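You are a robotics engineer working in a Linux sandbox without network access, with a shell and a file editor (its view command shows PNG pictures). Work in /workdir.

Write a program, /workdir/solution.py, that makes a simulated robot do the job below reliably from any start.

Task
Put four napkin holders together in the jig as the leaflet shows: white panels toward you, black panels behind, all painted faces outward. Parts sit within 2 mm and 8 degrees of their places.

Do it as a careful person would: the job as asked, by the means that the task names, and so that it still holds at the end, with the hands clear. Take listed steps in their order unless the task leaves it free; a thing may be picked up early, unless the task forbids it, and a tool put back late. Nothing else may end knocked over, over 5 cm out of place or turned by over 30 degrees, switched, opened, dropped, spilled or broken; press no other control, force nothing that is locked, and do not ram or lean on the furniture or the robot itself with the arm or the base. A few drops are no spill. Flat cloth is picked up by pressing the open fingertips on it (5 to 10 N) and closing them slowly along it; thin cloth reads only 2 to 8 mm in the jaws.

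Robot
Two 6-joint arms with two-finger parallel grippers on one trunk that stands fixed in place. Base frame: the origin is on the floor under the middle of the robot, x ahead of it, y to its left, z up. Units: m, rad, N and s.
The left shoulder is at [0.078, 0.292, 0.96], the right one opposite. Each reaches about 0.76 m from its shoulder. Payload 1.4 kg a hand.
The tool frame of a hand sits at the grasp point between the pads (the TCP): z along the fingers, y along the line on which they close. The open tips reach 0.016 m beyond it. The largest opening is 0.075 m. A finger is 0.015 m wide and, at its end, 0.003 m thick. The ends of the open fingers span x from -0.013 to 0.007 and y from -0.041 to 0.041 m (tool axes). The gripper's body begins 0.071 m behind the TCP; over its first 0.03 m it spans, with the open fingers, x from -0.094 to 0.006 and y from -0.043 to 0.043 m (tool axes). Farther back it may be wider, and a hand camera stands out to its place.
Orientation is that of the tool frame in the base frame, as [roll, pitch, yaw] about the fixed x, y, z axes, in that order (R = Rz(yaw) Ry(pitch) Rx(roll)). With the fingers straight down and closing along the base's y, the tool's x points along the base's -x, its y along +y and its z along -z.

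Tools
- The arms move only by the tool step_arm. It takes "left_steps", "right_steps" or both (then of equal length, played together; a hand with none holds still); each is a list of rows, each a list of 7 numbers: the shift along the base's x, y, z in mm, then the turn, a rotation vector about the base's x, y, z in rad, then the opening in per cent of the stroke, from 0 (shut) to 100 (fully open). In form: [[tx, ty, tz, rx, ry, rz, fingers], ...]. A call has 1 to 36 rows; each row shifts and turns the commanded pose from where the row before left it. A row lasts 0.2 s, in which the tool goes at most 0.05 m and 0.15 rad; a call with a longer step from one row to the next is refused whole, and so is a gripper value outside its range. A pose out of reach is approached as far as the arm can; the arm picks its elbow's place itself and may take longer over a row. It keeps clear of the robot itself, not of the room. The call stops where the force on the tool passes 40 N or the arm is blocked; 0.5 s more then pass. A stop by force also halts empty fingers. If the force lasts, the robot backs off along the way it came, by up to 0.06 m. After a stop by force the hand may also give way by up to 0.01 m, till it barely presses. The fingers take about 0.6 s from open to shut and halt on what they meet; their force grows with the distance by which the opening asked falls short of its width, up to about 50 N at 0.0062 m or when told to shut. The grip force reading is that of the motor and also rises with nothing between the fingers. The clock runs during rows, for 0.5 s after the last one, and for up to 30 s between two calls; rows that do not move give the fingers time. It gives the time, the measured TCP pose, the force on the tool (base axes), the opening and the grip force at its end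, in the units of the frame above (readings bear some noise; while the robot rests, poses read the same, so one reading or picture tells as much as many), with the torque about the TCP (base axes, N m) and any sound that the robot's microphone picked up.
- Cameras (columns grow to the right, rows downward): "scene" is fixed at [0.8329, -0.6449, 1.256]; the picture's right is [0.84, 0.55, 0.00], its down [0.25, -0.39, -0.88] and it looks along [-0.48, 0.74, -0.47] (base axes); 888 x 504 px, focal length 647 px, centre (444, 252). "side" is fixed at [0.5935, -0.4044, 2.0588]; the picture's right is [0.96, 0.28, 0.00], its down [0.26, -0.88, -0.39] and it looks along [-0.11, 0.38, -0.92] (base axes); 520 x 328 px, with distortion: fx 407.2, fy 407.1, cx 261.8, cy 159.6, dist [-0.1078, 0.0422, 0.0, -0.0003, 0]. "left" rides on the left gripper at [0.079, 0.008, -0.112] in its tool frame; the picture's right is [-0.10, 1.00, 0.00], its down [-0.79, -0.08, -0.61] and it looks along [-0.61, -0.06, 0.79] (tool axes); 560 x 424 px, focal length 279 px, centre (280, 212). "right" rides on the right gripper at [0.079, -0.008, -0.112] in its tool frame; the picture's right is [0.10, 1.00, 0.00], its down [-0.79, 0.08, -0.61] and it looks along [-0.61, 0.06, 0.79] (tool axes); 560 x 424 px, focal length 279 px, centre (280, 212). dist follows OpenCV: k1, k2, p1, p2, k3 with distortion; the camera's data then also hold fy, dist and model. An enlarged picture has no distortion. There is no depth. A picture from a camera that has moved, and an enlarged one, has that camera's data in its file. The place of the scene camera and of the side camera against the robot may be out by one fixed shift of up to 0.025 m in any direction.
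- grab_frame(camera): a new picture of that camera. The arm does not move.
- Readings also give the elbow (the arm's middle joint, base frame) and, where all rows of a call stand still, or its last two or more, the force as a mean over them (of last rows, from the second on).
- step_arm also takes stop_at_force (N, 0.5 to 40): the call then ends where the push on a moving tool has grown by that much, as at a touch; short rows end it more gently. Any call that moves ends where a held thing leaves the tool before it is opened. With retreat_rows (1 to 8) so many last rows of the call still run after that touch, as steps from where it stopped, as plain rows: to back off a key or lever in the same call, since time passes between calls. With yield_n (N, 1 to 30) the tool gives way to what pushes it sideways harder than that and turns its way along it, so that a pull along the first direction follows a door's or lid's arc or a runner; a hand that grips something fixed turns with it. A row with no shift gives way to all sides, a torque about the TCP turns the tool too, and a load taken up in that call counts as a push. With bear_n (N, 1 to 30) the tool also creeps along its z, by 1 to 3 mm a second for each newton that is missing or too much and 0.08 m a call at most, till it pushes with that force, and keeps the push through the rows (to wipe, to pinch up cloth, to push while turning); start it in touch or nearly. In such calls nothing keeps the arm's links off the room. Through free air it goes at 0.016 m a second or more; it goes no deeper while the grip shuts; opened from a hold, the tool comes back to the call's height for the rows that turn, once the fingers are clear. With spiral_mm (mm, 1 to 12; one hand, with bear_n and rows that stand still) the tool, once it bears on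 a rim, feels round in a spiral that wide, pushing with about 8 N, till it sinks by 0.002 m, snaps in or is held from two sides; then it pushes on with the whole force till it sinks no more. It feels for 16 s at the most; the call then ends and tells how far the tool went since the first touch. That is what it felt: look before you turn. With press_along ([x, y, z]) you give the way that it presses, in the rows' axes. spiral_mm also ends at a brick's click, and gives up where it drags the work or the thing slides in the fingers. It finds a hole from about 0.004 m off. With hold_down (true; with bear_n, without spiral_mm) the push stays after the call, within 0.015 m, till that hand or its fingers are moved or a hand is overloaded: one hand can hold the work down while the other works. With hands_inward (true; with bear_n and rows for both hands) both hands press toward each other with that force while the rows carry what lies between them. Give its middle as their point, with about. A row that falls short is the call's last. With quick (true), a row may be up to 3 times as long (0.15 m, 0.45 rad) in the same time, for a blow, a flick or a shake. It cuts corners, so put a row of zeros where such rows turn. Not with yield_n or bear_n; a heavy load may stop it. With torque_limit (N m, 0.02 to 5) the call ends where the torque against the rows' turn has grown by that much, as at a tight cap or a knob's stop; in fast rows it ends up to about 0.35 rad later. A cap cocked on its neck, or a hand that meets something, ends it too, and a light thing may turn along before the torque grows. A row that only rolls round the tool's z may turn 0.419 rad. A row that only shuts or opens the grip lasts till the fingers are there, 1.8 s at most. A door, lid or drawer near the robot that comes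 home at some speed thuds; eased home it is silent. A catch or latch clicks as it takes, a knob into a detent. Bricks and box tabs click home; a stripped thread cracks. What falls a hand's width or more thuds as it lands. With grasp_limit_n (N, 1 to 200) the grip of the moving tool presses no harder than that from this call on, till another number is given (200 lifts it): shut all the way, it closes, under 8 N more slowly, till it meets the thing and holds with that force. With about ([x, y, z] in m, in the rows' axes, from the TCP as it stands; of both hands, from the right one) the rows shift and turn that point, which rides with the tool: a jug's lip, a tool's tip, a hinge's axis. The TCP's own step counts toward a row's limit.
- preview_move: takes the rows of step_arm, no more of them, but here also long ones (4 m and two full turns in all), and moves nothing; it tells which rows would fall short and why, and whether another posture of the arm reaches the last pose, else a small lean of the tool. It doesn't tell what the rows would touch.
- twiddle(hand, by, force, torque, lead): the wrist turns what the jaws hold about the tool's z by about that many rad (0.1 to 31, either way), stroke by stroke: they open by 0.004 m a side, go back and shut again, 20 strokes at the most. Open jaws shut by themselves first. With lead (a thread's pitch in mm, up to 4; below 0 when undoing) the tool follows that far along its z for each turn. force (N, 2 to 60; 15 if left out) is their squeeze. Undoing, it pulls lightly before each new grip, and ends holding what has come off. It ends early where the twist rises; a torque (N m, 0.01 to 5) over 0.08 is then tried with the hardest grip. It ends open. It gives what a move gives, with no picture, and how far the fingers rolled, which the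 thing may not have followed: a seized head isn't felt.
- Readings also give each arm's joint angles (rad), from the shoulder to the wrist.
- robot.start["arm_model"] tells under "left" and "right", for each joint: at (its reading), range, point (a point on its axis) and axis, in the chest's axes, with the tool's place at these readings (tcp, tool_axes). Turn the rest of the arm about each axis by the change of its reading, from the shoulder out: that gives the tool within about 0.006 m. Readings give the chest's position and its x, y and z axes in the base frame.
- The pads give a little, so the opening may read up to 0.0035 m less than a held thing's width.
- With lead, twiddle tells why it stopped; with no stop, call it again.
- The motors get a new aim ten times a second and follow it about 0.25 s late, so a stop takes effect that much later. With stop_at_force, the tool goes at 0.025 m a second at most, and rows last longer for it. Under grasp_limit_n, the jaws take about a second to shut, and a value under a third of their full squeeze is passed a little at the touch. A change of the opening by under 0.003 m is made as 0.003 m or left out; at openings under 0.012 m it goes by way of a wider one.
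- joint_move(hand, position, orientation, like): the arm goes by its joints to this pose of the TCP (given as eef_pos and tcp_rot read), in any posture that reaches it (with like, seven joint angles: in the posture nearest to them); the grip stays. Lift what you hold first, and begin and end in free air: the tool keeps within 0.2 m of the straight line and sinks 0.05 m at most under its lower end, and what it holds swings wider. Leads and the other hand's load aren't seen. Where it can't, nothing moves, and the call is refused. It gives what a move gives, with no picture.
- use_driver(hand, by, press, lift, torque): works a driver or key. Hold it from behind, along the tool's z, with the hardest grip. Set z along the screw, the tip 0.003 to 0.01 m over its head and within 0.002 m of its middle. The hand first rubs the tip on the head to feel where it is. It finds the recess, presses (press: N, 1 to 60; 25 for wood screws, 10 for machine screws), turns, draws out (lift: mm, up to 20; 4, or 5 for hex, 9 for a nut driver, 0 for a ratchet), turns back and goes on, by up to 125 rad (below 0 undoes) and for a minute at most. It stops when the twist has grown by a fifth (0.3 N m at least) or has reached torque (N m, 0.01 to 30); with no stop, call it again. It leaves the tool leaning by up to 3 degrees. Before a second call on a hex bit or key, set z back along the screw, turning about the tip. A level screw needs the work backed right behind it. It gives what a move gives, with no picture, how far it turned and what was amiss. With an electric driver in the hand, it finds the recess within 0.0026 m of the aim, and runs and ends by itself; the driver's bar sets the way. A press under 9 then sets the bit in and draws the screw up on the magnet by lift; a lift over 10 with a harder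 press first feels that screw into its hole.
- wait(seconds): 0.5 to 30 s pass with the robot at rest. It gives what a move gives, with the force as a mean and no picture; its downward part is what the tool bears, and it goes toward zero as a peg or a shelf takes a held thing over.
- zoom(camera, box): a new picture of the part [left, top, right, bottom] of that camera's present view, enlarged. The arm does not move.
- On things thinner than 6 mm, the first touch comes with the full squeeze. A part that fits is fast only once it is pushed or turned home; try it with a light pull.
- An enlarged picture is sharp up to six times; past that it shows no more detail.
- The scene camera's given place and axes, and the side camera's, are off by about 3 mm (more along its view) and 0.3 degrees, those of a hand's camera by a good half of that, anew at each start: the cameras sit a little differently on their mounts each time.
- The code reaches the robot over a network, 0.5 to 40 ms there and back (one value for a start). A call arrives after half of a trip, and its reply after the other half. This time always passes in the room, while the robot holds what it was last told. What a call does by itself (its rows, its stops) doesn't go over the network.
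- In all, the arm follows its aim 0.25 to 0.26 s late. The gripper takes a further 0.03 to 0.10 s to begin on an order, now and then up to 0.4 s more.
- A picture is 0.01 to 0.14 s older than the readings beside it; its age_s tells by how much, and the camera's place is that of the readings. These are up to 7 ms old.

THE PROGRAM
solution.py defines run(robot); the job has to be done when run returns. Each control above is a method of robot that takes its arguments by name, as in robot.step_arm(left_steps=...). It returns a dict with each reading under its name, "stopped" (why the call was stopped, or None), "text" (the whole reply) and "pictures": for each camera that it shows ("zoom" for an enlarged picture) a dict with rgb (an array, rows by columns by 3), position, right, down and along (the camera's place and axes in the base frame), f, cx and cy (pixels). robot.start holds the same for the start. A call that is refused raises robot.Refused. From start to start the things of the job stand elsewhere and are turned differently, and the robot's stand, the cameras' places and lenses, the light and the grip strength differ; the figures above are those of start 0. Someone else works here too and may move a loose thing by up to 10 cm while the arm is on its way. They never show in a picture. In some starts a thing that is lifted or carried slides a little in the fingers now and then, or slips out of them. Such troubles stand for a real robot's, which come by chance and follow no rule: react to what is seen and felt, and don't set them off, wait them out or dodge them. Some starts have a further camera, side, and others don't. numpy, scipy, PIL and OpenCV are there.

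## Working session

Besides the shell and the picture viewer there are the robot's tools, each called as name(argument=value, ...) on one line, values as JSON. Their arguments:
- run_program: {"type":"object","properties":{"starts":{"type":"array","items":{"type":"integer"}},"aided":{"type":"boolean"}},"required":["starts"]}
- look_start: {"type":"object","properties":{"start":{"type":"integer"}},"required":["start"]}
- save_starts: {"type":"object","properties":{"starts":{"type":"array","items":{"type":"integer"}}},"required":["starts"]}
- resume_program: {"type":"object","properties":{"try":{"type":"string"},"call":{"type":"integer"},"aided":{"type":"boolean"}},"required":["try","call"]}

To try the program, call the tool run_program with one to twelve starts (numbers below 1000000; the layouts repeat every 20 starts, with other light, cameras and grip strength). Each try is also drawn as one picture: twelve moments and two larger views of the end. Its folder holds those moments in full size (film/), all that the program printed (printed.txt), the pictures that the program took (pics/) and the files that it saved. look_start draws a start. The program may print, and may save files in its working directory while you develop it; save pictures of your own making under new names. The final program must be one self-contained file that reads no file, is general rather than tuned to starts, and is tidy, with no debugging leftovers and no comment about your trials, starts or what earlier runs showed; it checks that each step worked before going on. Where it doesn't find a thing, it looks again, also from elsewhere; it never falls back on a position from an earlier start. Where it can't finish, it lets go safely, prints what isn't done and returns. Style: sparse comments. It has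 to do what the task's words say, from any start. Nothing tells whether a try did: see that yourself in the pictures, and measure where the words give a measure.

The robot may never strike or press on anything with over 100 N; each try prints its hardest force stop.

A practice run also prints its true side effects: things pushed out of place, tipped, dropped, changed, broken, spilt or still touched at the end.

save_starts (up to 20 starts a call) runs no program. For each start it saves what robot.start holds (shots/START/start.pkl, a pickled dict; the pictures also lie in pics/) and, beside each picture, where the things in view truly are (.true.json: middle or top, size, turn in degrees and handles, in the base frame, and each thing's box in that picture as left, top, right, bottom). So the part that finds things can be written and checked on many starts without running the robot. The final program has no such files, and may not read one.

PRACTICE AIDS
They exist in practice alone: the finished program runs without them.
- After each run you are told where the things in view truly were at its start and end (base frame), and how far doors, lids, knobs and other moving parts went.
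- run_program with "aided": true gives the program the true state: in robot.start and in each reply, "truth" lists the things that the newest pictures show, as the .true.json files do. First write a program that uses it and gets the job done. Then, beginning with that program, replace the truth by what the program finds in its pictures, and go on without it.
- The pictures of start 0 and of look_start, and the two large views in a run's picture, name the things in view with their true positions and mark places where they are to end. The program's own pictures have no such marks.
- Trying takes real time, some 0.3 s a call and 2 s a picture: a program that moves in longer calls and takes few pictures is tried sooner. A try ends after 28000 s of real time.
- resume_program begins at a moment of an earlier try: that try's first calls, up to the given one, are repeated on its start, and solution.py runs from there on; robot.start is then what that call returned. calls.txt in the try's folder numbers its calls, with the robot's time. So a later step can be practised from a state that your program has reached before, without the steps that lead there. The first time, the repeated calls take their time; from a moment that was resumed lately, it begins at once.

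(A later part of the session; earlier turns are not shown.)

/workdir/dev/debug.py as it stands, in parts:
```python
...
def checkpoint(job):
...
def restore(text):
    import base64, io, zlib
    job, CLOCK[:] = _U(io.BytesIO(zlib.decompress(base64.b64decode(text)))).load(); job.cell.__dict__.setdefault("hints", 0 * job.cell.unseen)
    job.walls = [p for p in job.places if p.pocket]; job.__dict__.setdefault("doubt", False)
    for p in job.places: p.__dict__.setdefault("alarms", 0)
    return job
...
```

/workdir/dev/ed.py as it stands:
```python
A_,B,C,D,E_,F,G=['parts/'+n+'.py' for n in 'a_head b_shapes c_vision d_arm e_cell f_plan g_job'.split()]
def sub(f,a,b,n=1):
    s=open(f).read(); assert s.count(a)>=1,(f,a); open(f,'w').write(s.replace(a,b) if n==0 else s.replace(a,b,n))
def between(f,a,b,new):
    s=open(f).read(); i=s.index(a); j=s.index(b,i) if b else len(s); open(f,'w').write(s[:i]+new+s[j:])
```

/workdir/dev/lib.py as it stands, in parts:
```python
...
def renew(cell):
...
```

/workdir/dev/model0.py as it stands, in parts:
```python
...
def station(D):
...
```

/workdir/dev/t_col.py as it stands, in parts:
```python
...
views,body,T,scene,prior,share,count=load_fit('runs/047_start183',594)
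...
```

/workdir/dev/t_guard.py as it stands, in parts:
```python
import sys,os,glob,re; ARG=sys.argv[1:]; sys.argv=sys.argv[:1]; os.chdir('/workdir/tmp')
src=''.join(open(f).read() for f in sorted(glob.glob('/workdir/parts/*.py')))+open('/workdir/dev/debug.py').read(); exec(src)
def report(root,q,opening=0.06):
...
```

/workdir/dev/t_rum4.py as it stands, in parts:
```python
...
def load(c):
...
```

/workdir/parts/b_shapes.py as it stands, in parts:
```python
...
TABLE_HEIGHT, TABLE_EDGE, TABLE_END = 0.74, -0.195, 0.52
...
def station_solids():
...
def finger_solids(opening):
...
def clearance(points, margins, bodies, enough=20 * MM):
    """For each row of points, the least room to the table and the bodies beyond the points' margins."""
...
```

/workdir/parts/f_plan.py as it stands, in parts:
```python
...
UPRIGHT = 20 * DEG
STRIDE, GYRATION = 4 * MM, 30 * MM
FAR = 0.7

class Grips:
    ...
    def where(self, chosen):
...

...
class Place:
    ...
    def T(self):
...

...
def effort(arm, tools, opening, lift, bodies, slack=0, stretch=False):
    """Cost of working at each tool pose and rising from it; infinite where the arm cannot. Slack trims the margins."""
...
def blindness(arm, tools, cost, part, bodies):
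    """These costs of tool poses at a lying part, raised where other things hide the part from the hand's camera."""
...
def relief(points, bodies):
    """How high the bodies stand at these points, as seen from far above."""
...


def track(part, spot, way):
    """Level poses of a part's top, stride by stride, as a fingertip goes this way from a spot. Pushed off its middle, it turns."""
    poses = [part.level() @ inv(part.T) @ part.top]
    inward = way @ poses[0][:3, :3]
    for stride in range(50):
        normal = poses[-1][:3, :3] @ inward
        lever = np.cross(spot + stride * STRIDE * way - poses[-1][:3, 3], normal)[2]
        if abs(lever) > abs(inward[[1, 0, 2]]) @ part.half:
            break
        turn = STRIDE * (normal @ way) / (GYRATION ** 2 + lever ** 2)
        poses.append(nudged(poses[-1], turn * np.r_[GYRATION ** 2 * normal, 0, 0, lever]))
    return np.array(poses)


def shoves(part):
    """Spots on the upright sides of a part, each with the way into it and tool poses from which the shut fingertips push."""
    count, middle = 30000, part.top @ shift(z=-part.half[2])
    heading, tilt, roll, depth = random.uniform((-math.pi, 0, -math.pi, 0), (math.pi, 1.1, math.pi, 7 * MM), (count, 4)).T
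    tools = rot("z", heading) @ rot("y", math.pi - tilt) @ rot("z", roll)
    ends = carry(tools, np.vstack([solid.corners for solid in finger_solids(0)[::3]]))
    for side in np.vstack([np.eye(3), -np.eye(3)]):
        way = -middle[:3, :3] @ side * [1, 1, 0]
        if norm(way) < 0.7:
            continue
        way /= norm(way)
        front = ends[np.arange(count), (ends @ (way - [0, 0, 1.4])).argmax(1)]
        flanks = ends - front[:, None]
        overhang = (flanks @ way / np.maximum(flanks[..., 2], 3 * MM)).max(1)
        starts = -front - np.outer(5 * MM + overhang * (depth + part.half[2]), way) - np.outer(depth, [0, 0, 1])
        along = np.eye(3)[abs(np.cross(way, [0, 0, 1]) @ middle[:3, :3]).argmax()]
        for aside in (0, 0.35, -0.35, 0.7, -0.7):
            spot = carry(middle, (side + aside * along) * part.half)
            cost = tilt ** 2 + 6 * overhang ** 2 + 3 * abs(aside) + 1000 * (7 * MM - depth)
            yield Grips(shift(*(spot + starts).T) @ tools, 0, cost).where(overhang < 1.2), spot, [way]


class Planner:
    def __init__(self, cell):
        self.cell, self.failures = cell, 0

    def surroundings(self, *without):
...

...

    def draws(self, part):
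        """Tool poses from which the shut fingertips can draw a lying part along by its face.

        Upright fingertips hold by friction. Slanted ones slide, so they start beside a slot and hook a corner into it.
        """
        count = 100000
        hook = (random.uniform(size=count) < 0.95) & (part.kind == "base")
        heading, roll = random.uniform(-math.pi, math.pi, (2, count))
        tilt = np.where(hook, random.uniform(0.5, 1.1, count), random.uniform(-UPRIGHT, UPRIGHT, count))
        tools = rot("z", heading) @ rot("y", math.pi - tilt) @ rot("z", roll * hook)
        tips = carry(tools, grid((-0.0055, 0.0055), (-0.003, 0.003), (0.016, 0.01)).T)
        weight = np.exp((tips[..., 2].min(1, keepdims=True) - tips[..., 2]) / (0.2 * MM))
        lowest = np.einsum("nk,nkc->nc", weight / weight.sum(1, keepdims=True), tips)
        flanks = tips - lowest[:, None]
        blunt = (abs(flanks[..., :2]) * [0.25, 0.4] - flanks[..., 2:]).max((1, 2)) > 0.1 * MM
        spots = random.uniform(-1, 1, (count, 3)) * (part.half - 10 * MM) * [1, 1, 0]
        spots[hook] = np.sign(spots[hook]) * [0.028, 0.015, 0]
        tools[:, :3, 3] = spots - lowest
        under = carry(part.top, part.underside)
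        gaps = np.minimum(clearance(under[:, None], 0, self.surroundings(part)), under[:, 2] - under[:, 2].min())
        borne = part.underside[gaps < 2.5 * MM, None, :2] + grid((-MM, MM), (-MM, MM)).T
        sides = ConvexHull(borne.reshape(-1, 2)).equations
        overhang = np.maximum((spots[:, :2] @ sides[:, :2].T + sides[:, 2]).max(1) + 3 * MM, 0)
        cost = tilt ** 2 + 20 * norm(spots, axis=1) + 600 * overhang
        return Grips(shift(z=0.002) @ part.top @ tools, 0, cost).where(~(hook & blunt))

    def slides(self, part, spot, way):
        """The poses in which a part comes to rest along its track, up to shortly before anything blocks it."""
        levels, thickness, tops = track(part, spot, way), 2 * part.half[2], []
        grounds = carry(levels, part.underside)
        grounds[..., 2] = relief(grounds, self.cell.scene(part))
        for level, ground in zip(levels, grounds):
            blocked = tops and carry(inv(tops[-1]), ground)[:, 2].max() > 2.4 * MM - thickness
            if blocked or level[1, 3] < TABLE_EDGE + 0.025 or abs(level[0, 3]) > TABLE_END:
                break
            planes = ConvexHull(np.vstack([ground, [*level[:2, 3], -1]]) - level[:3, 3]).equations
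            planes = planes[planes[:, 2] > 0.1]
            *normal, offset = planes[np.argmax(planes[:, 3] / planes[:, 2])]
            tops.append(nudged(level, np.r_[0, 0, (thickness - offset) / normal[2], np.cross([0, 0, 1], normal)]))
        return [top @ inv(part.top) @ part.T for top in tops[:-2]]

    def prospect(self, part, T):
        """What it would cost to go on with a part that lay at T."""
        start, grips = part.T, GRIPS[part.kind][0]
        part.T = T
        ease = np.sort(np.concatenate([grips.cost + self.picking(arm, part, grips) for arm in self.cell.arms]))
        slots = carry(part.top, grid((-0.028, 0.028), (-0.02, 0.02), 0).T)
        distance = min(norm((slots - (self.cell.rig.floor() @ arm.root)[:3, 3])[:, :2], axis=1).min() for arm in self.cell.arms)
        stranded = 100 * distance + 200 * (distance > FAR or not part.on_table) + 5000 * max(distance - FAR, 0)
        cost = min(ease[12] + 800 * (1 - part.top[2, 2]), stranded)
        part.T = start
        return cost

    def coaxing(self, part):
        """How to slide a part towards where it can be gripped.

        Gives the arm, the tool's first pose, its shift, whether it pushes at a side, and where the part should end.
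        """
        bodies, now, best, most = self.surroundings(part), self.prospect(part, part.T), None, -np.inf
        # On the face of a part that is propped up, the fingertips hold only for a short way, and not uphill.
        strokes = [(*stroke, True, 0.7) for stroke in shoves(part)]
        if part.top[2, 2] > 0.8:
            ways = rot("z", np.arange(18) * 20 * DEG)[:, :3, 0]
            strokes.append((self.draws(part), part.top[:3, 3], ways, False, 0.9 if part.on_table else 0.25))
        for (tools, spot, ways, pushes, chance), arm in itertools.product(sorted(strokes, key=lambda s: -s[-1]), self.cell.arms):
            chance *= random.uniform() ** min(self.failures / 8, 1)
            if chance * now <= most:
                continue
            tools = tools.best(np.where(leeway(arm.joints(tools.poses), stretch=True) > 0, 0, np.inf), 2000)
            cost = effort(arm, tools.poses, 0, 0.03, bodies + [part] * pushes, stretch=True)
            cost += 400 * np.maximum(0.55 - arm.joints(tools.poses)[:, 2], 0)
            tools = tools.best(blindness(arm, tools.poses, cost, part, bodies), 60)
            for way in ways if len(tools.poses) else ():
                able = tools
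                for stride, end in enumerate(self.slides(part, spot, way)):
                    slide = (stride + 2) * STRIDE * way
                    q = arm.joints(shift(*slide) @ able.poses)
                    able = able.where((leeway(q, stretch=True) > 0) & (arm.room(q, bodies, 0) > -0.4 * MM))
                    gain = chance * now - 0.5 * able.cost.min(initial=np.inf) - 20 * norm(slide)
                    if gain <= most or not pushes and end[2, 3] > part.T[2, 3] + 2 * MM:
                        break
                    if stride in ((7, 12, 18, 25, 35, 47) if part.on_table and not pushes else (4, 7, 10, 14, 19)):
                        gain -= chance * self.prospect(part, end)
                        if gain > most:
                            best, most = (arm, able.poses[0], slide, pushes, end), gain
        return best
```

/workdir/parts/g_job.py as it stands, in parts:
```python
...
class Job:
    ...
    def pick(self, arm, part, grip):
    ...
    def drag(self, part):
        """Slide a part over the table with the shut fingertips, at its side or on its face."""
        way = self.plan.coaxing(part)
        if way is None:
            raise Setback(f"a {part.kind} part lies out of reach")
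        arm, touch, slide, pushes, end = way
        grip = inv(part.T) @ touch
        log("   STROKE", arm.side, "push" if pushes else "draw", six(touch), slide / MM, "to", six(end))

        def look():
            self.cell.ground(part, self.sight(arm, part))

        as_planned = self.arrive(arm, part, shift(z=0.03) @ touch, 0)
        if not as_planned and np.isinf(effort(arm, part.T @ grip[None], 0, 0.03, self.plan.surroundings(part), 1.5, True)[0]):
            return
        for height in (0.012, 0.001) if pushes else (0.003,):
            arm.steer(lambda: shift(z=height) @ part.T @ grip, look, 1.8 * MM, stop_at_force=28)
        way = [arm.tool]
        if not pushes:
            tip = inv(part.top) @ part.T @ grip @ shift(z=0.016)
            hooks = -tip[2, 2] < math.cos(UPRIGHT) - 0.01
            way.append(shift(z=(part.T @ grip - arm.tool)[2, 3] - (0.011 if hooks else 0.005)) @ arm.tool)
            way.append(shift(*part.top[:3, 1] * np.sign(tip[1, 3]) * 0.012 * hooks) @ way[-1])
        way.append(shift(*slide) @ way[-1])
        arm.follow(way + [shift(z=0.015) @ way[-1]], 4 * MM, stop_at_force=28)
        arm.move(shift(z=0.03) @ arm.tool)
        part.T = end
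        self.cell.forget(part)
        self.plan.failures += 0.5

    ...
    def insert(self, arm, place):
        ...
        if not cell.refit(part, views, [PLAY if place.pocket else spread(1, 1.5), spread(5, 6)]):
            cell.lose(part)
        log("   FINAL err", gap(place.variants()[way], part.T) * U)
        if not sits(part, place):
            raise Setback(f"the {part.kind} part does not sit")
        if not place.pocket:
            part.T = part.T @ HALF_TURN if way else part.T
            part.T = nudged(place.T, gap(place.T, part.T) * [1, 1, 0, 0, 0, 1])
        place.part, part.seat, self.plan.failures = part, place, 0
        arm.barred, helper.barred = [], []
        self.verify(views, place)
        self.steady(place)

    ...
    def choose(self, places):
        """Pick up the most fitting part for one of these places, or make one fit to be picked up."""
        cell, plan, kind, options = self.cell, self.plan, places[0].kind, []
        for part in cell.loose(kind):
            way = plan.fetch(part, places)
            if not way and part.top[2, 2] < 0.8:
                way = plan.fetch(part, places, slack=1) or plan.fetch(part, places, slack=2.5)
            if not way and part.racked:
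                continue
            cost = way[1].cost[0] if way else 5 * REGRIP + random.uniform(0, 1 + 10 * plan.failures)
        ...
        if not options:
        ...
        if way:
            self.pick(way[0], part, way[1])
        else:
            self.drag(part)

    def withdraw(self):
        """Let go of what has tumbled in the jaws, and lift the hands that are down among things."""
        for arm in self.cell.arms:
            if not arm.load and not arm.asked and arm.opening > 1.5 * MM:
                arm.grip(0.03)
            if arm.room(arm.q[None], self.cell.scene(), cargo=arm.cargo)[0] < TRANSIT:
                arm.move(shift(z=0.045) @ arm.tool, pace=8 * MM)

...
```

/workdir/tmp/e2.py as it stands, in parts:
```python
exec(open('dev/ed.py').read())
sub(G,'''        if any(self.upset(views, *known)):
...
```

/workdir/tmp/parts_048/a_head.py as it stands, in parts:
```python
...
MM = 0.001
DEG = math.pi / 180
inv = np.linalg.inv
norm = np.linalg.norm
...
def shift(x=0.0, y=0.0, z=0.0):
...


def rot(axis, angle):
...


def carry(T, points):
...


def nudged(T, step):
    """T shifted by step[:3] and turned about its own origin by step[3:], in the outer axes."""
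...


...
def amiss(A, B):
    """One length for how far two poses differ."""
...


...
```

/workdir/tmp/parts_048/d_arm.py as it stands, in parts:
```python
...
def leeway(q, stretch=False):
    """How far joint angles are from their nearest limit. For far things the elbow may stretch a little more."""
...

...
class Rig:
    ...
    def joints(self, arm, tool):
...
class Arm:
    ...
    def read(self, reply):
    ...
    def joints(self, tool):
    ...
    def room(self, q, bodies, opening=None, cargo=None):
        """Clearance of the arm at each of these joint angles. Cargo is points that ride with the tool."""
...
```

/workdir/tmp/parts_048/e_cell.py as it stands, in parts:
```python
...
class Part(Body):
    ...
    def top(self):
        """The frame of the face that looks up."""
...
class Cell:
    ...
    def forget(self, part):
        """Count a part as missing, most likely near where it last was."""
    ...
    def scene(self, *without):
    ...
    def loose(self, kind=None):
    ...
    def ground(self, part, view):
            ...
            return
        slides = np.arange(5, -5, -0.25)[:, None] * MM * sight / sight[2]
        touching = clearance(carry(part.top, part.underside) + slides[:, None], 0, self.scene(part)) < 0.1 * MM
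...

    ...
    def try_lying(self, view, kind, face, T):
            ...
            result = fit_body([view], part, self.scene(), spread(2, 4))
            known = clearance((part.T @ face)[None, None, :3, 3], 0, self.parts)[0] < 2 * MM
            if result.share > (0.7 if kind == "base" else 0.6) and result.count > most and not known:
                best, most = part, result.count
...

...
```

```bash
cd /workdir && cat > dev/t_gyr.py <<'EOF'
exec(open('/workdir/dev/lib.py').read())
data=[d for d in pickle.load(open('tmp/strokes.pkl','rb'))]
def yaw(T): return math.degrees(math.atan2(T[1,0],T[0,0]))
def dy(A,B): return (yaw(B)-yaw(A)+90)%180-90
for d in data:
    part=Part('base',d['before']); way=d['slide']/norm(d['slide']); top=part.top
    ends=carry(d['tool'],np.vstack([s.corners for s in finger_solids(0)[::3]])); tip=ends[(ends@(way-[0,0,1.4])).argmax()] if d['kind']=='push' else ends[ends[:,2].argmin()]
    slope=-(top[:3,2]@way); adv=(d['after']-d['before'])[:3,3]@way/norm(d['slide'])
    if d['kind']=='push':
        flank=ends-tip; over=(flank@way/np.maximum(flank[:,2],3*MM)).max()
        rots=[]
        for GYRATION in (.03,.04,.05,.06):
            tr=track(part,tip+way*.006,way); rots.append(dy(tr[0],tr[min(len(tr)-1,int(norm(d['slide'])/STRIDE)-2)]))
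        print(d['run'][:3],d['run'][9:12],'%4d,%4d'%tuple(top[:2,3]*1e3),'slope %5.2f over %.1f tipz %4.1f len %d adv %.2f turned %4d'%(slope,over,tip[2]*1e3,norm(d['slide'])*1e3,adv,dy(d['before'],d['after'])),np.round(rots).astype(int),'STOP'*d['stop'])
print()
for d in data:
    if d['kind']=='draw' and '202' not in d['run']:
        part=Part('base',d['before']); way=d['slide']/norm(d['slide']); top=part.top
        ends=carry(d['tool'],np.vstack([s.corners for s in finger_solids(0)[::3]])); tip=ends[ends[:,2].argmin()]; l=carry(inv(top),tip)
        print(d['run'][:3],d['run'][9:12],'%4d,%4d,%2d'%tuple(top[:3,3]*1e3),'t%d tool %d spot %3d,%3d'%(math.degrees(math.acos(min(1,top[2,2]))),math.degrees(math.acos(-d['tool'][2,2])),l[0]*1e3,l[1]*1e3),'way',(way@top[:3,:3])[:2].round(1),'len %d adv %.2f turned %d'%(norm(d['slide'])*1e3,(d['after']-d['before'])[:3,3]@way/norm(d['slide']),dy(d['before'],d['after'])))
EOF
python3 dev/t_gyr.py
```

```text
042 142  424, -72 slope  0.19 over 0.4 tipz  3.2 len 64 adv 0.25 turned  -17 [-27 -20 -15 -12] 
042 142  429, -48 slope -0.15 over 0.4 tipz 20.1 len 83 adv -0.06 turned    0 [34 25 19 15] 
042 142  429, -42 slope -0.12 over 0.4 tipz 18.9 len 83 adv 0.27 turned    1 [34 25 19 15] 
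042 142  452, -55 slope -0.17 over 0.0 tipz 12.3 len 24 adv 0.53 turned   -3 [0 0 0 0] 
042 142  463, -48 slope  0.00 over 0.0 tipz  3.9 len 24 adv 0.68 turned   -6 [-11  -8  -5  -4] 
042 152  445, -41 slope  0.00 over 0.5 tipz  0.2 len 47 adv 0.44 turned   27 [33 24 18 14] 
042 155  428, -90 slope -0.00 over 1.0 tipz 16.6 len 63 adv 0.21 turned   36 [45 34 26 20] 
043 162  429, -67 slope -0.20 over 0.0 tipz 16.0 len 64 adv 0.81 turned   -1 [1 1 0 0] 
043 167 -363, 136 slope -0.00 over 0.8 tipz  0.1 len 35 adv 0.49 turned    9 [22 17 13 10] 
043 167 -365, 119 slope  0.00 over 0.5 tipz -0.1 len 36 adv 0.59 turned    6 [17 12  8  6] 
043 167  470, -14 slope -0.00 over 0.9 tipz -0.2 len 35 adv 0.45 turned  -21 [-22 -17 -13 -10] 
043 169  133,  46 slope -0.00 over 0.1 tipz 11.9 len 63 adv 0.84 turned  -12 [-26 -19 -14 -11] 
043 172  446, -41 slope -0.00 over 1.2 tipz 14.2 len 47 adv -0.16 turned   52 [33 24 18 14] 
047 182  426, -72 slope  0.17 over 0.1 tipz  3.1 len 47 adv 0.32 turned  -21 [-21 -15 -11  -8] 
047 182  427, -48 slope -0.12 over 0.7 tipz 17.2 len 84 adv 0.35 turned   -3 [-34 -25 -19 -15] 
047 182  455, -68 slope -0.06 over 0.8 tipz 11.6 len 83 adv 0.70 turned  -17 [-29 -22 -17 -13] 
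047 182  463,-128 slope -0.00 over 0.9 tipz  0.0 len 83 adv 0.71 turned  -63 [0 0 0 0] 
047 187 -362, 137 slope  0.00 over 0.3 tipz  0.7 len 83 adv 0.75 turned   21 [34 26 19 15] 
047 189  133,  46 slope -0.01 over 0.1 tipz 12.2 len 63 adv 0.83 turned   -9 [-26 -19 -14 -11] 
047 189  145,  -4 slope  0.02 over 0.3 tipz  6.4 len 84 adv 0.91 turned    0 [3 2 1 1] 
047 189  145, -81 slope  0.00 over 0.0 tipz  6.6 len 24 adv 0.70 turned    0 [-1 -1  0  0] 
047 189  145, -64 slope  0.05 over 0.0 tipz  2.3 len 24 adv 0.67 turned    0 [-7 -4 -3 -2] 
047 189  145, -48 slope -0.00 over 0.2 tipz  6.6 len 36 adv 0.82 turned    0 [1 1 1 0] 
047 189  145, -77 slope -0.00 over 0.4 tipz 11.1 len 84 adv 0.82 turned    0 [19 14 11  8] 
048 192  445, -41 slope -0.01 over 0.5 tipz  3.5 len 47 adv 0.50 turned   31 [33 24 18 14] 
048 195  427, -91 slope  0.01 over 1.2 tipz 16.1 len 63 adv 0.11 turned   47 [44 34 26 20] 
049 202  424, -71 slope  0.18 over 0.1 tipz  2.9 len 48 adv 0.30 turned  -34 [-22 -16 -12  -9] 
049 202  433, -40 slope  0.28 over 1.2 tipz  2.4 len 48 adv 0.03 turned   -1 [-36 -27 -20 -16] 
049 202  431, -41 slope -0.31 over 0.0 tipz 17.9 len 64 adv 0.19 turned  -11 [-47 -37 -29 -22] 
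049 202  443, -38 slope -0.02 over 0.4 tipz  1.4 len 24 adv 0.84 turned    0 [0 0 0 0] 
049 207 -362, 137 slope  0.02 over 0.4 tipz -0.0 len 84 adv 0.71 turned   17 [36 27 20 16] 
049 209  133,  47 slope -0.00 over 0.2 tipz 12.0 len 64 adv 0.88 turned  -11 [-27 -20 -15 -12] 
049 209  134, -17 slope  0.00 over 0.0 tipz 22.3 len 84 adv -0.12 turned    0 [-14 -10  -7  -5] 
049 209  145,  -7 slope -0.01 over 0.3 tipz  4.7 len 48 adv 0.88 turned    0 [-8 -6 -4 -3] 
049 209  145, -47 slope -0.00 over 0.5 tipz 11.4 len 36 adv 0.96 turned    0 [9 6 5 3] 
049 209  144, -82 slope  0.01 over 0.0 tipz  6.7 len 24 adv 0.70 turned    0 [-1 -1  0  0] 
049 209  145, -65 slope -0.00 over 0.1 tipz  7.2 len 24 adv 0.76 turned    0 [1 1 0 0] 
049 209  145, -83 slope -0.00 over 0.1 tipz  2.9 len 84 adv 0.91 turned  -12 [-31 -23 -17 -13] 

042 142  461, -30, 7 t2 tool 46 spot -28, 15 way [-1.   0.2] len 108 adv 0.93 turned 3
042 142  469,-131, 5 t0 tool 33 spot -28, 15 way [0.1 1. ] len 108 adv 1.08 turned -8
042 151  422,  49,19 t19 tool 48 spot -27, 16 way [-0.9  0.5] len 108 adv 0.01 turned -3
042 151  423,  48,18 t20 tool 56 spot -27, 15 way [-0.9  0.4] len 195 adv 0.04 turned 0
042 151  424,  41,18 t20 tool 49 spot -34,  7 way [-0.9  0.4] len 195 adv -0.04 turned 0
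042 151  425,  44,18 t20 tool 54 spot -27, 15 way [-0.9  0.4] len 195 adv 0.10 turned -6
042 151  413,  26,20 t0 tool 45 spot -28, 14 way [-1.   0.3] len 147 adv 0.03 turned -6
042 151  405,  23,18 t24 tool 46 spot -28, 13 way [-1.  -0.2] len 56 adv 0.36 turned 4
042 154  479,   0, 5 t0 tool 47 spot -28, 15 way [-0.9  0.5] len 108 adv 0.22 turned -5
042 154  464, -21, 5 t0 tool 44 spot -28, 15 way [-1.   0.1] len 147 adv 0.91 turned 21
042 154  465,-158, 5 t0 tool 28 spot -27, 15 way [0.6 0.8] len 108 adv 0.98 turned -7
042 159  452,  19,13 t10 tool 50 spot -27, 16 way [-0.6  0.8] len 107 adv 0.01 turned -2
042 159  454,  17,13 t10 tool 56 spot -27, 15 way [-0.6  0.8] len 107 adv -0.01 turned -1
042 159  456,  17,13 t10 tool 56 spot -27, 15 way [-0.6  0.8] len 195 adv 0.00 turned -1
042 159  456,  17,13 t10 tool 57 spot -27, 15 way [-1.   0.2] len 35 adv 0.02 turned -1
042 159  456,  16,12 t8 tool 50 spot -27, 15 way [-1.   0.1] len 35 adv 0.77 turned -8
042 159  461, -10, 5 t0 tool 52 spot -28, 15 way [-1. -0.] len 147 adv 0.88 turned 18
042 159  467,-141, 5 t0 tool 33 spot -28, 15 way [0.5 0.9] len 148 adv 0.88 turned -24
043 162  466,-105, 7 t1 tool 35 spot  28, 15 way [-0.2  1. ] len 56 adv 0.94 turned 11
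043 162  438,-149, 5 t0 tool 29 spot  28, 15 way [0.9 0.5] len 108 adv 0.88 turned 4
043 167  461, 166, 5 t0 tool 51 spot -28, 15 way [-1. -0.] len 195 adv 0.91 turned 25
043 171  -73, 123, 5 t0 tool 10 spot   0, -2 way [-0.7  0.7] len 36 adv 0.69 turned 0
043 179  453,  18,13 t10 tool 50 spot -27, 15 way [-1.   0.3] len 48 adv 0.13 turned -13
043 179  453,  12, 6 t2 tool 52 spot -28, 15 way [-1.  0.] len 147 adv 0.92 turned 13
043 179  462,-123, 5 t0 tool 34 spot -27, 15 way [0.1 1. ] len 108 adv 0.99 turned -7
048 191  -73, 123, 5 t0 tool 15 spot  -1, -2 way [-0.7  0.7] len 36 adv 0.57 turned 0
048 194  467, -17, 5 t0 tool 43 spot -28, 15 way [-1.   0.1] len 108 adv 0.77 turned 3
048 199  452,  18,14 t10 tool 53 spot -27, 15 way [-1.   0.2] len 48 adv 0.43 turned -13
048 199  455,  -1, 5 t0 tool 55 spot -28, 15 way [-1. -0.] len 147 adv 0.93 turned 16
048 199  466,-140, 5 t0 tool 34 spot -27, 15 way [0.4 0.9] len 148 adv 1.01 turned -7
049 207 -424, 145, 6 t1 tool 27 spot  27, 15 way [0.7 0.7] len 79 adv 0.78 turned 9
049 211  -72, 124, 6 t2 tool 15 spot   2,  1 way [-0.9  0.4] len 36 adv 0.61 turned 0
```

```bash
cd /workdir && cp -r parts tmp/parts_049 && python3 - <<'EOF'
exec(open('dev/ed.py').read())
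sub(F,'STRIDE, GYRATION = 4 * MM, 30 * MM\n','STRIDE, GYRATIONS = 4 * MM, (30 * MM, 60 * MM)\n')
sub(F,'def track(part, spot, way):','def track(part, spot, way, gyration):')
sub(F,'''(GYRATION ** 2 + lever ** 2)
        poses.append(nudged(poses[-1], turn * np.r_[GYRATION ** 2 * normal, 0, 0, lever]))''','''(gyration ** 2 + lever ** 2)
        poses.append(nudged(poses[-1], turn * np.r_[gyration ** 2 * normal, 0, 0, lever]))''')
sub(F,'cost = tilt ** 2 + 6 * overhang ** 2 +','cost = tilt ** 2 + 25 * overhang ** 2 +')
sub(F,'self.cell, self.failures = cell, 0','self.cell, self.failures, self.tried = cell, 0, []')
sub(F,'''    def draws(self, part):''','''    def yields(self, part, way):
        """Whether a lying part is free to slide a little this way."""
        return clearance(carry(part.top, part.underside * [1, 1, 0.5])[None] + 6 * MM * way, 0, self.cell.scene(part))[0] > 0

    def draws(self, part):''')
sub(F,'''        cost = tilt ** 2 + 20 * norm(spots, axis=1) + 600 * overhang
''','''        free = np.where(spots[:, 1] > 0, self.yields(part, part.top[:3, 1]), self.yields(part, -part.top[:3, 1]))
        cost = tilt ** 2 + 20 * norm(spots, axis=1) + 600 * overhang + 40 * (hook & ~free)
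''')
between(F,'    def slides(self','    def prospect(','''    def slides(self, part, spot, way, gyration):
        """The poses in which a part comes to rest along its track, up to shortly before anything blocks it."""
        levels, thickness, tops = track(part, spot, way, gyration), 2 * part.half[2], []
        grounds = carry(levels @ inv(levels[0]) @ part.top, part.underside)
        grounds[..., 2] = relief(grounds, self.cell.scene(part))
        for level, ground in zip(levels, grounds):
            blocked = tops and carry(inv(tops[-1]), ground)[:, 2].max() > 2.4 * MM - thickness
            if blocked or level[1, 3] < TABLE_EDGE + 0.025 or abs(level[0, 3]) > TABLE_END:
                break
            planes = ConvexHull(np.vstack([ground, [*level[:2, 3], -1]]) - level[:3, 3]).equations
            planes = planes[planes[:, 2] > 0.1]
            *normal, offset = planes[np.argmax(planes[:, 3] / planes[:, 2])]
            tops.append(nudged(level, np.r_[0, 0, (thickness - offset) / normal[2], np.cross([0, 0, 1], normal)]))
        return [top @ inv(part.top) @ part.T for top in tops[:-2]]

''')
between(F,'        bodies, now, best, most = self.surroundings(part), self.prospect',None,'''        bodies, now, best, most = self.surroundings(part), self.prospect(part, part.T), None, -np.inf
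        # A part that is propped up skids aside when pushed uphill, and fingertips on its face hold only for a short way.
        strokes = [(tools, spot, ways, True, np.clip(0.75 + 2.5 * part.top[:3, 2] @ ways[0], 0.1, 0.75))
                   for tools, spot, ways in shoves(part)]
        if part.top[2, 2] > 0.8:
            ways, level = rot("z", np.arange(18) * 20 * DEG)[:, :3, 0], part.top[2, 2] > math.cos(3 * DEG)
            strokes.append((self.draws(part), part.top[:3, 3], ways, False, 0.9 if level else 0.25))
        for (tools, spot, ways, pushes, chance), arm in itertools.product(sorted(strokes, key=lambda s: -s[-1]), self.cell.arms):
            if chance * now <= most:
                continue
            tips = carry(tools.poses, [[0, 0, 0.016]])[:, 0]
            repeats = sum(norm(tips - tip, axis=1) < 0.01 for tip in self.tried)
            tools = tools.best(np.where(leeway(arm.joints(tools.poses), stretch=True) > 0, 80 * repeats, np.inf), 2000)
            cost = effort(arm, tools.poses, 0, 0.03, bodies + [part] * pushes, stretch=True)
            cost += 400 * np.maximum(0.55 - arm.joints(tools.poses)[:, 2], 0)
            tools = tools.best(blindness(arm, tools.poses, cost, part, bodies), 60)
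            for way in ways if len(tools.poses) else ():
                able = tools
                # How much a pushed part turns depends on where it bears, so both extremes count.
                tracks = [self.slides(part, spot, way, gyration) for gyration in GYRATIONS[:1 + pushes]]
                for stride, ends in enumerate(zip(*tracks)):
                    slide = (stride + 2) * STRIDE * way
                    q = arm.joints(shift(*slide) @ able.poses)
                    able = able.where((leeway(q, stretch=True) > 0) & (arm.room(q, bodies, 0) > -0.4 * MM))
                    gain = chance * now - 0.5 * able.cost.min(initial=np.inf) - 20 * norm(slide)
                    if gain <= most or not pushes and ends[0][2, 3] > part.T[2, 3] + 2 * MM:
                        break
                    if stride in ((7, 12, 18, 25, 35, 47) if part.on_table and not pushes else (4, 7, 10, 14, 19)):
                        for end in ends:
                            gain -= chance * self.prospect(part, end) / len(ends) if gain > most else 0
                        if gain > most:
                            best, most = (arm, able.poses[0], slide, pushes, ends[-1]), gain
        return best
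''')
sub(G,'''        grip = inv(part.T) @ touch
''','''        grip = inv(part.T) @ touch
        self.plan.tried.append(carry(touch, [0, 0, 0.016]))
''')
sub(G,'''            way.append(shift(*part.top[:3, 1] * np.sign(tip[1, 3]) * 0.012 * hooks) @ way[-1])
''','''            outward = part.top[:3, 1] * np.sign(tip[1, 3])
            way.append(shift(*outward * hooks * (0.012 if self.plan.yields(part, outward) else 0.0065)) @ way[-1])
''')
sub(G,'''        place.part, part.seat, self.plan.failures = part, place, 0
        arm.barred, helper.barred = [], []
''','''        place.part, part.seat, self.plan.failures = part, place, 0
        arm.barred, helper.barred, self.plan.tried = [], [], []
''')
sub(G,'''        if way:
            self.pick(way[0], part, way[1])
        else:
            self.drag(part)
''','''        try:
            if way:
                self.pick(way[0], part, way[1])
            else:
                self.drag(part)
        except Setback:
            # It may have been nudged or misjudged, so it is looked for afresh.
            if part in cell.loose() and not part.racked:
                cell.forget(part)
            raise
''')
sub(E_,'slides = np.arange(5, -5, -0.25)[:, None]','slides = np.arange(5, -12, -0.25)[:, None]')
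sub(E_,'''            known = clearance((part.T @ face)[None, None, :3, 3], 0, self.parts)[0] < 2 * MM
            if result.share''','''            middle = (part.T @ face)[None, None, :3, 3]
            known = clearance(middle, 0, self.parts)[0] < 2 * MM or clearance(middle, 0, self.loose(kind))[0] < 10 * MM
            if result.share''')
sub('dev/debug.py','job.__dict__.setdefault("doubt", False)','job.__dict__.setdefault("doubt", False); job.plan.__dict__.setdefault("tried", []); job.cell.station.solids = station_solids()')
EOF
cat > dev/t_coax2.py <<'EOF'
exec(open('/workdir/dev/lib.py').read())
def F(T): return '%4d,%4d y%3d t%2d'%(T[0,3]*1e3,T[1,3]*1e3,math.degrees(math.atan2(T[1,0],T[0,0]))%180,math.degrees(math.acos(min(1,abs(T[2,2])))))
data=pickle.load(open('tmp/strokes.pkl','rb')); seen=[]
for d in data:
    if d['run'][:3]<'043' or (len(sys.argv)>1 and not any(s in d['run'] for s in sys.argv[1:])): continue
    if any(amiss(d['before'],s)<.007 for s in seen): continue
    seen.append(d['before'])
    job=checkpoint(d['k']); cell=job.cell; renew(cell); job.plan.tried=[]
    part=min(cell.loose('base'),key=lambda p:norm((p.T-d['before'])[:3,3])); t=time.time()
    w=job.plan.coaxing(part)
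    print(d['run'][:3],d['run'][9:12],F(part.T),'was',d['kind'],(d['slide'][:2]*1e3).round(),'->',w and ('%s %s at %s tilt %d by %s to %s'%(w[0].side[0],'push' if w[3] else 'draw',(carry(w[1],[0,0,.016])*1e3).round(),math.degrees(math.acos(-w[1][2,2])),(w[2][:2]*1e3).round(),F(w[4]))),'%.0fs'%(time.time()-t),flush=True)
EOF
timeout 570 python3 dev/t_coax2.py
```

```text
043 162  429, -67 y139 t15 was push [ 48. -42.] -> r push at [388. -26.  20.] tilt 44 by [ 48. -42.] to  472,-104 y139 t 0 7s
043 162  466,-104 y138 t 1 was draw [-28. -48.] -> r draw at [434. -92.  13.] tilt 38 by [-28. -48.] to  442,-146 y138 t 0 8s
043 162  438,-149 y149 t 0 was draw [-108.    0.] -> r draw at [ 407. -142.   10.] tilt 30 by [-148.    0.] to  298,-149 y149 t 0 3s
043 167 -363, 136 y158 t 0 was push [-13. -33.] -> l push at [-426.  145.    2.] tilt 38 by [ 78. -31.] to -294, 120 y174 t 0 25s
043 167 -365, 119 y167 t 2 was push [-35.   8.] -> l push at [-302.  127.    5.] tilt 31 by [-82.  18.] to -436, 124 y  3 t 0 23s
043 167  461, 166 y 97 t 0 was draw [  34. -193.] -> r draw at [478. 144.  12.] tilt 59 by [  34. -193.] to  493, -18 y 97 t 0 4s
043 167  470, -14 y123 t 0 was push [-30. -20.] -> r push at [454.  48.   2.] tilt 34 by [ 46. -70.] to  501, -78 y107 t 0 10s
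043 169  133,  46 y100 t 0 was push [ 11. -63.] -> r draw at [121.  22.  26.] tilt 28 by [-34. -12.] to  106,  37 y100 t 0 9s
043 171  -73, 123 y  2 t 0 was draw [-28.  23.] -> l draw at [-69. 125.   9.] tilt 15 by [-28.  23.] to  -94, 141 y  2 t 0 5s
043 172  446, -41 y178 t10 was push [ -1. -48.] -> r push at [388. -36.  20.] tilt 49 by [36. -1.] to  474, -42 y178 t 0 6s
043 179  453,  18 y113 t10 was draw [  8. -47.] -> r draw at [449.  -9.  20.] tilt 57 by [  8. -47.] to  460, -20 y113 t 3 3s
043 179  453,  12 y100 t 2 was draw [  26. -146.] -> r draw at [441. -15.  14.] tilt 60 by [  26. -146.] to  477,-125 y100 t 0 3s
043 179  462,-123 y114 t 0 was draw [-101.  -37.] -> r draw at [ 465. -157.   10.] tilt 38 by [-101.  -37.] to  368,-158 y114 t 0 2s
047 182  426, -72 y137 t13 was push [-36.  32.] -> r push at [385. -30.  22.] tilt 47 by [ 48. -43.] to  467,-109 y138 t 0 7s
047 182  427, -48 y116 t15 was push [ 38. -75.] -> r push at [388. -45.  20.] tilt 51 by [42. 23.] to  461, -33 y107 t 0 7s
047 182  455, -68 y114 t13 was push [ 35. -76.] -> r push at [445.  -0.  17.] tilt 57 by [ 35. -76.] to  476,-136 y 99 t 0 9s
047 182  463,-128 y 97 t 0 was push [-83. -10.] -> r draw at [ 452. -153.   10.] tilt 30 by [-75. -27.] to  395,-153 y 97 t 0 2s
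047 189  145,  -4 y 90 t26 was push [  0. -84.] -> l push at [146.  58.  10.] tilt 37 by [  0. -84.] to  146, -80 y 91 t25 38s
047 189  145, -81 y 90 t27 was push [-0. 24.] -> l push at [147. -20.  10.] tilt 36 by [  0. -84.] to  146,-157 y 91 t 0 28s
047 189  145, -64 y 89 t24 was push [ 0. 24.] -> l push at [139.  -3.  14.] tilt 30 by [ -0. -84.] to  150,-139 y 98 t 9 17s
047 189  145, -48 y 90 t27 was push [  0. -36.] -> l push at [147.  13.  10.] tilt 37 by [  0. -84.] to  146,-124 y 91 t26 29s
048 192  445, -41 y178 t10 was push [ 1. 48.] -> r push at [386. -36.  20.] tilt 48 by [36. -1.] to  473, -42 y178 t 0 6s
048 194  467, -17 y 86 t 0 was draw [ -19. -106.] -> r draw at [449. -39.  11.] tilt 44 by [ -19. -106.] to  449,-115 y 86 t 0 3s
048 195  427, -91 y156 t13 was push [-25. -59.] -> r push at [410. -38.  22.] tilt 48 by [-25. -59.] to  418,-131 y178 t 0 9s
048 199  455,  -1 y 99 t 0 was draw [  26. -146.] -> r draw at [473. -23.  12.] tilt 60 by [  26. -146.] to  479,-139 y 99 t 0 3s
048 199  466,-140 y116 t 0 was draw [-148.    0.] -> r draw at [ 465. -166.   10.] tilt 35 by [-148.    0.] to  326,-140 y116 t 0 2s
049 202  433, -40 y103 t16 was push [-46. -12.] -> r push at [391. -10.  20.] tilt 56 by [62. 17.] to  474, -37 y 81 t 0 6s
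049 202  443, -38 y 90 t 3 was push [-0. 24.] -> r push at [449. -97.   6.] tilt 41 by [-0. 24.] to  443, -22 y 90 t 3 6s
049 202  446, -18 y 91 t 0 was draw [  26. -146.] -> r draw at [460. -41.  11.] tilt 45 by [  26. -146.] to  470,-156 y 91 t 0 6s
049 202  448,  -9 y 89 t 0 was draw [  26. -146.] -> r draw at [462. -33.  11.] tilt 49 by [  26. -146.] to  473,-147 y 89 t 0 6s
049 202  449,  -1 y 89 t 0 was draw [  26. -146.] -> r draw at [462. -26.  11.] tilt 51 by [  26. -146.] to  473,-139 y 89 t 0 5s
049 202  446, -43 y 89 t 0 was draw [  6. -35.] -> r draw at [460. -66.  11.] tilt 43 by [  19. -106.] to  463,-141 y 89 t 0 6s
049 202  446, -34 y 89 t 0 was draw [  6. -35.] -> r draw at [459. -58.  11.] tilt 46 by [  19. -106.] to  463,-133 y 89 t 0 7s
049 207 -424, 145 y176 t 1 was draw [-61. -51.] -> l draw at [-456.  137.   12.] tilt 27 by [-61. -51.] to -479,  99 y176 t 0 6s
049 209  134, -17 y 90 t33 was push [  0. -84.] -> l push at [143.  43.  24.] tilt 51 by [  0. -84.] to  131, -92 y 84 t 3 36s
049 209  145, -65 y 90 t28 was push [  0. -24.] -> l push at [141.  -6.  16.] tilt 43 by [  0. -84.] to  150,-139 y 98 t 9 34s
```

```bash
cd /workdir && sed -i 's/part.top\[2, 2\] > math.cos(3 \* DEG)/part.top[2, 2] > math.cos(5 * DEG)/' parts/f_plan.py && cat dev/main_b.py && dev/build.sh main_b
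```

```text
def run(robot):
    DUMP["fits"]=DUMPALL; ROBOT[0]=robot
    t=time.process_time()
    job=restore(STATE) if STATE else Job(robot); cell=job.cell
    try:
        if not STATE: cell.survey()
        job.steps=job.steps[:1]; Job.inspect=lambda s:True
        job.work()
        print("DONE")
    except Setback as e: print("GAVE UP",e)
    except Exception: traceback.print_exc()
    if cell.rig: job.leave()
    print("cpu %.0f"%(time.process_time()-t), "setbacks:", SETBACKS)
DUMPALL=True
```

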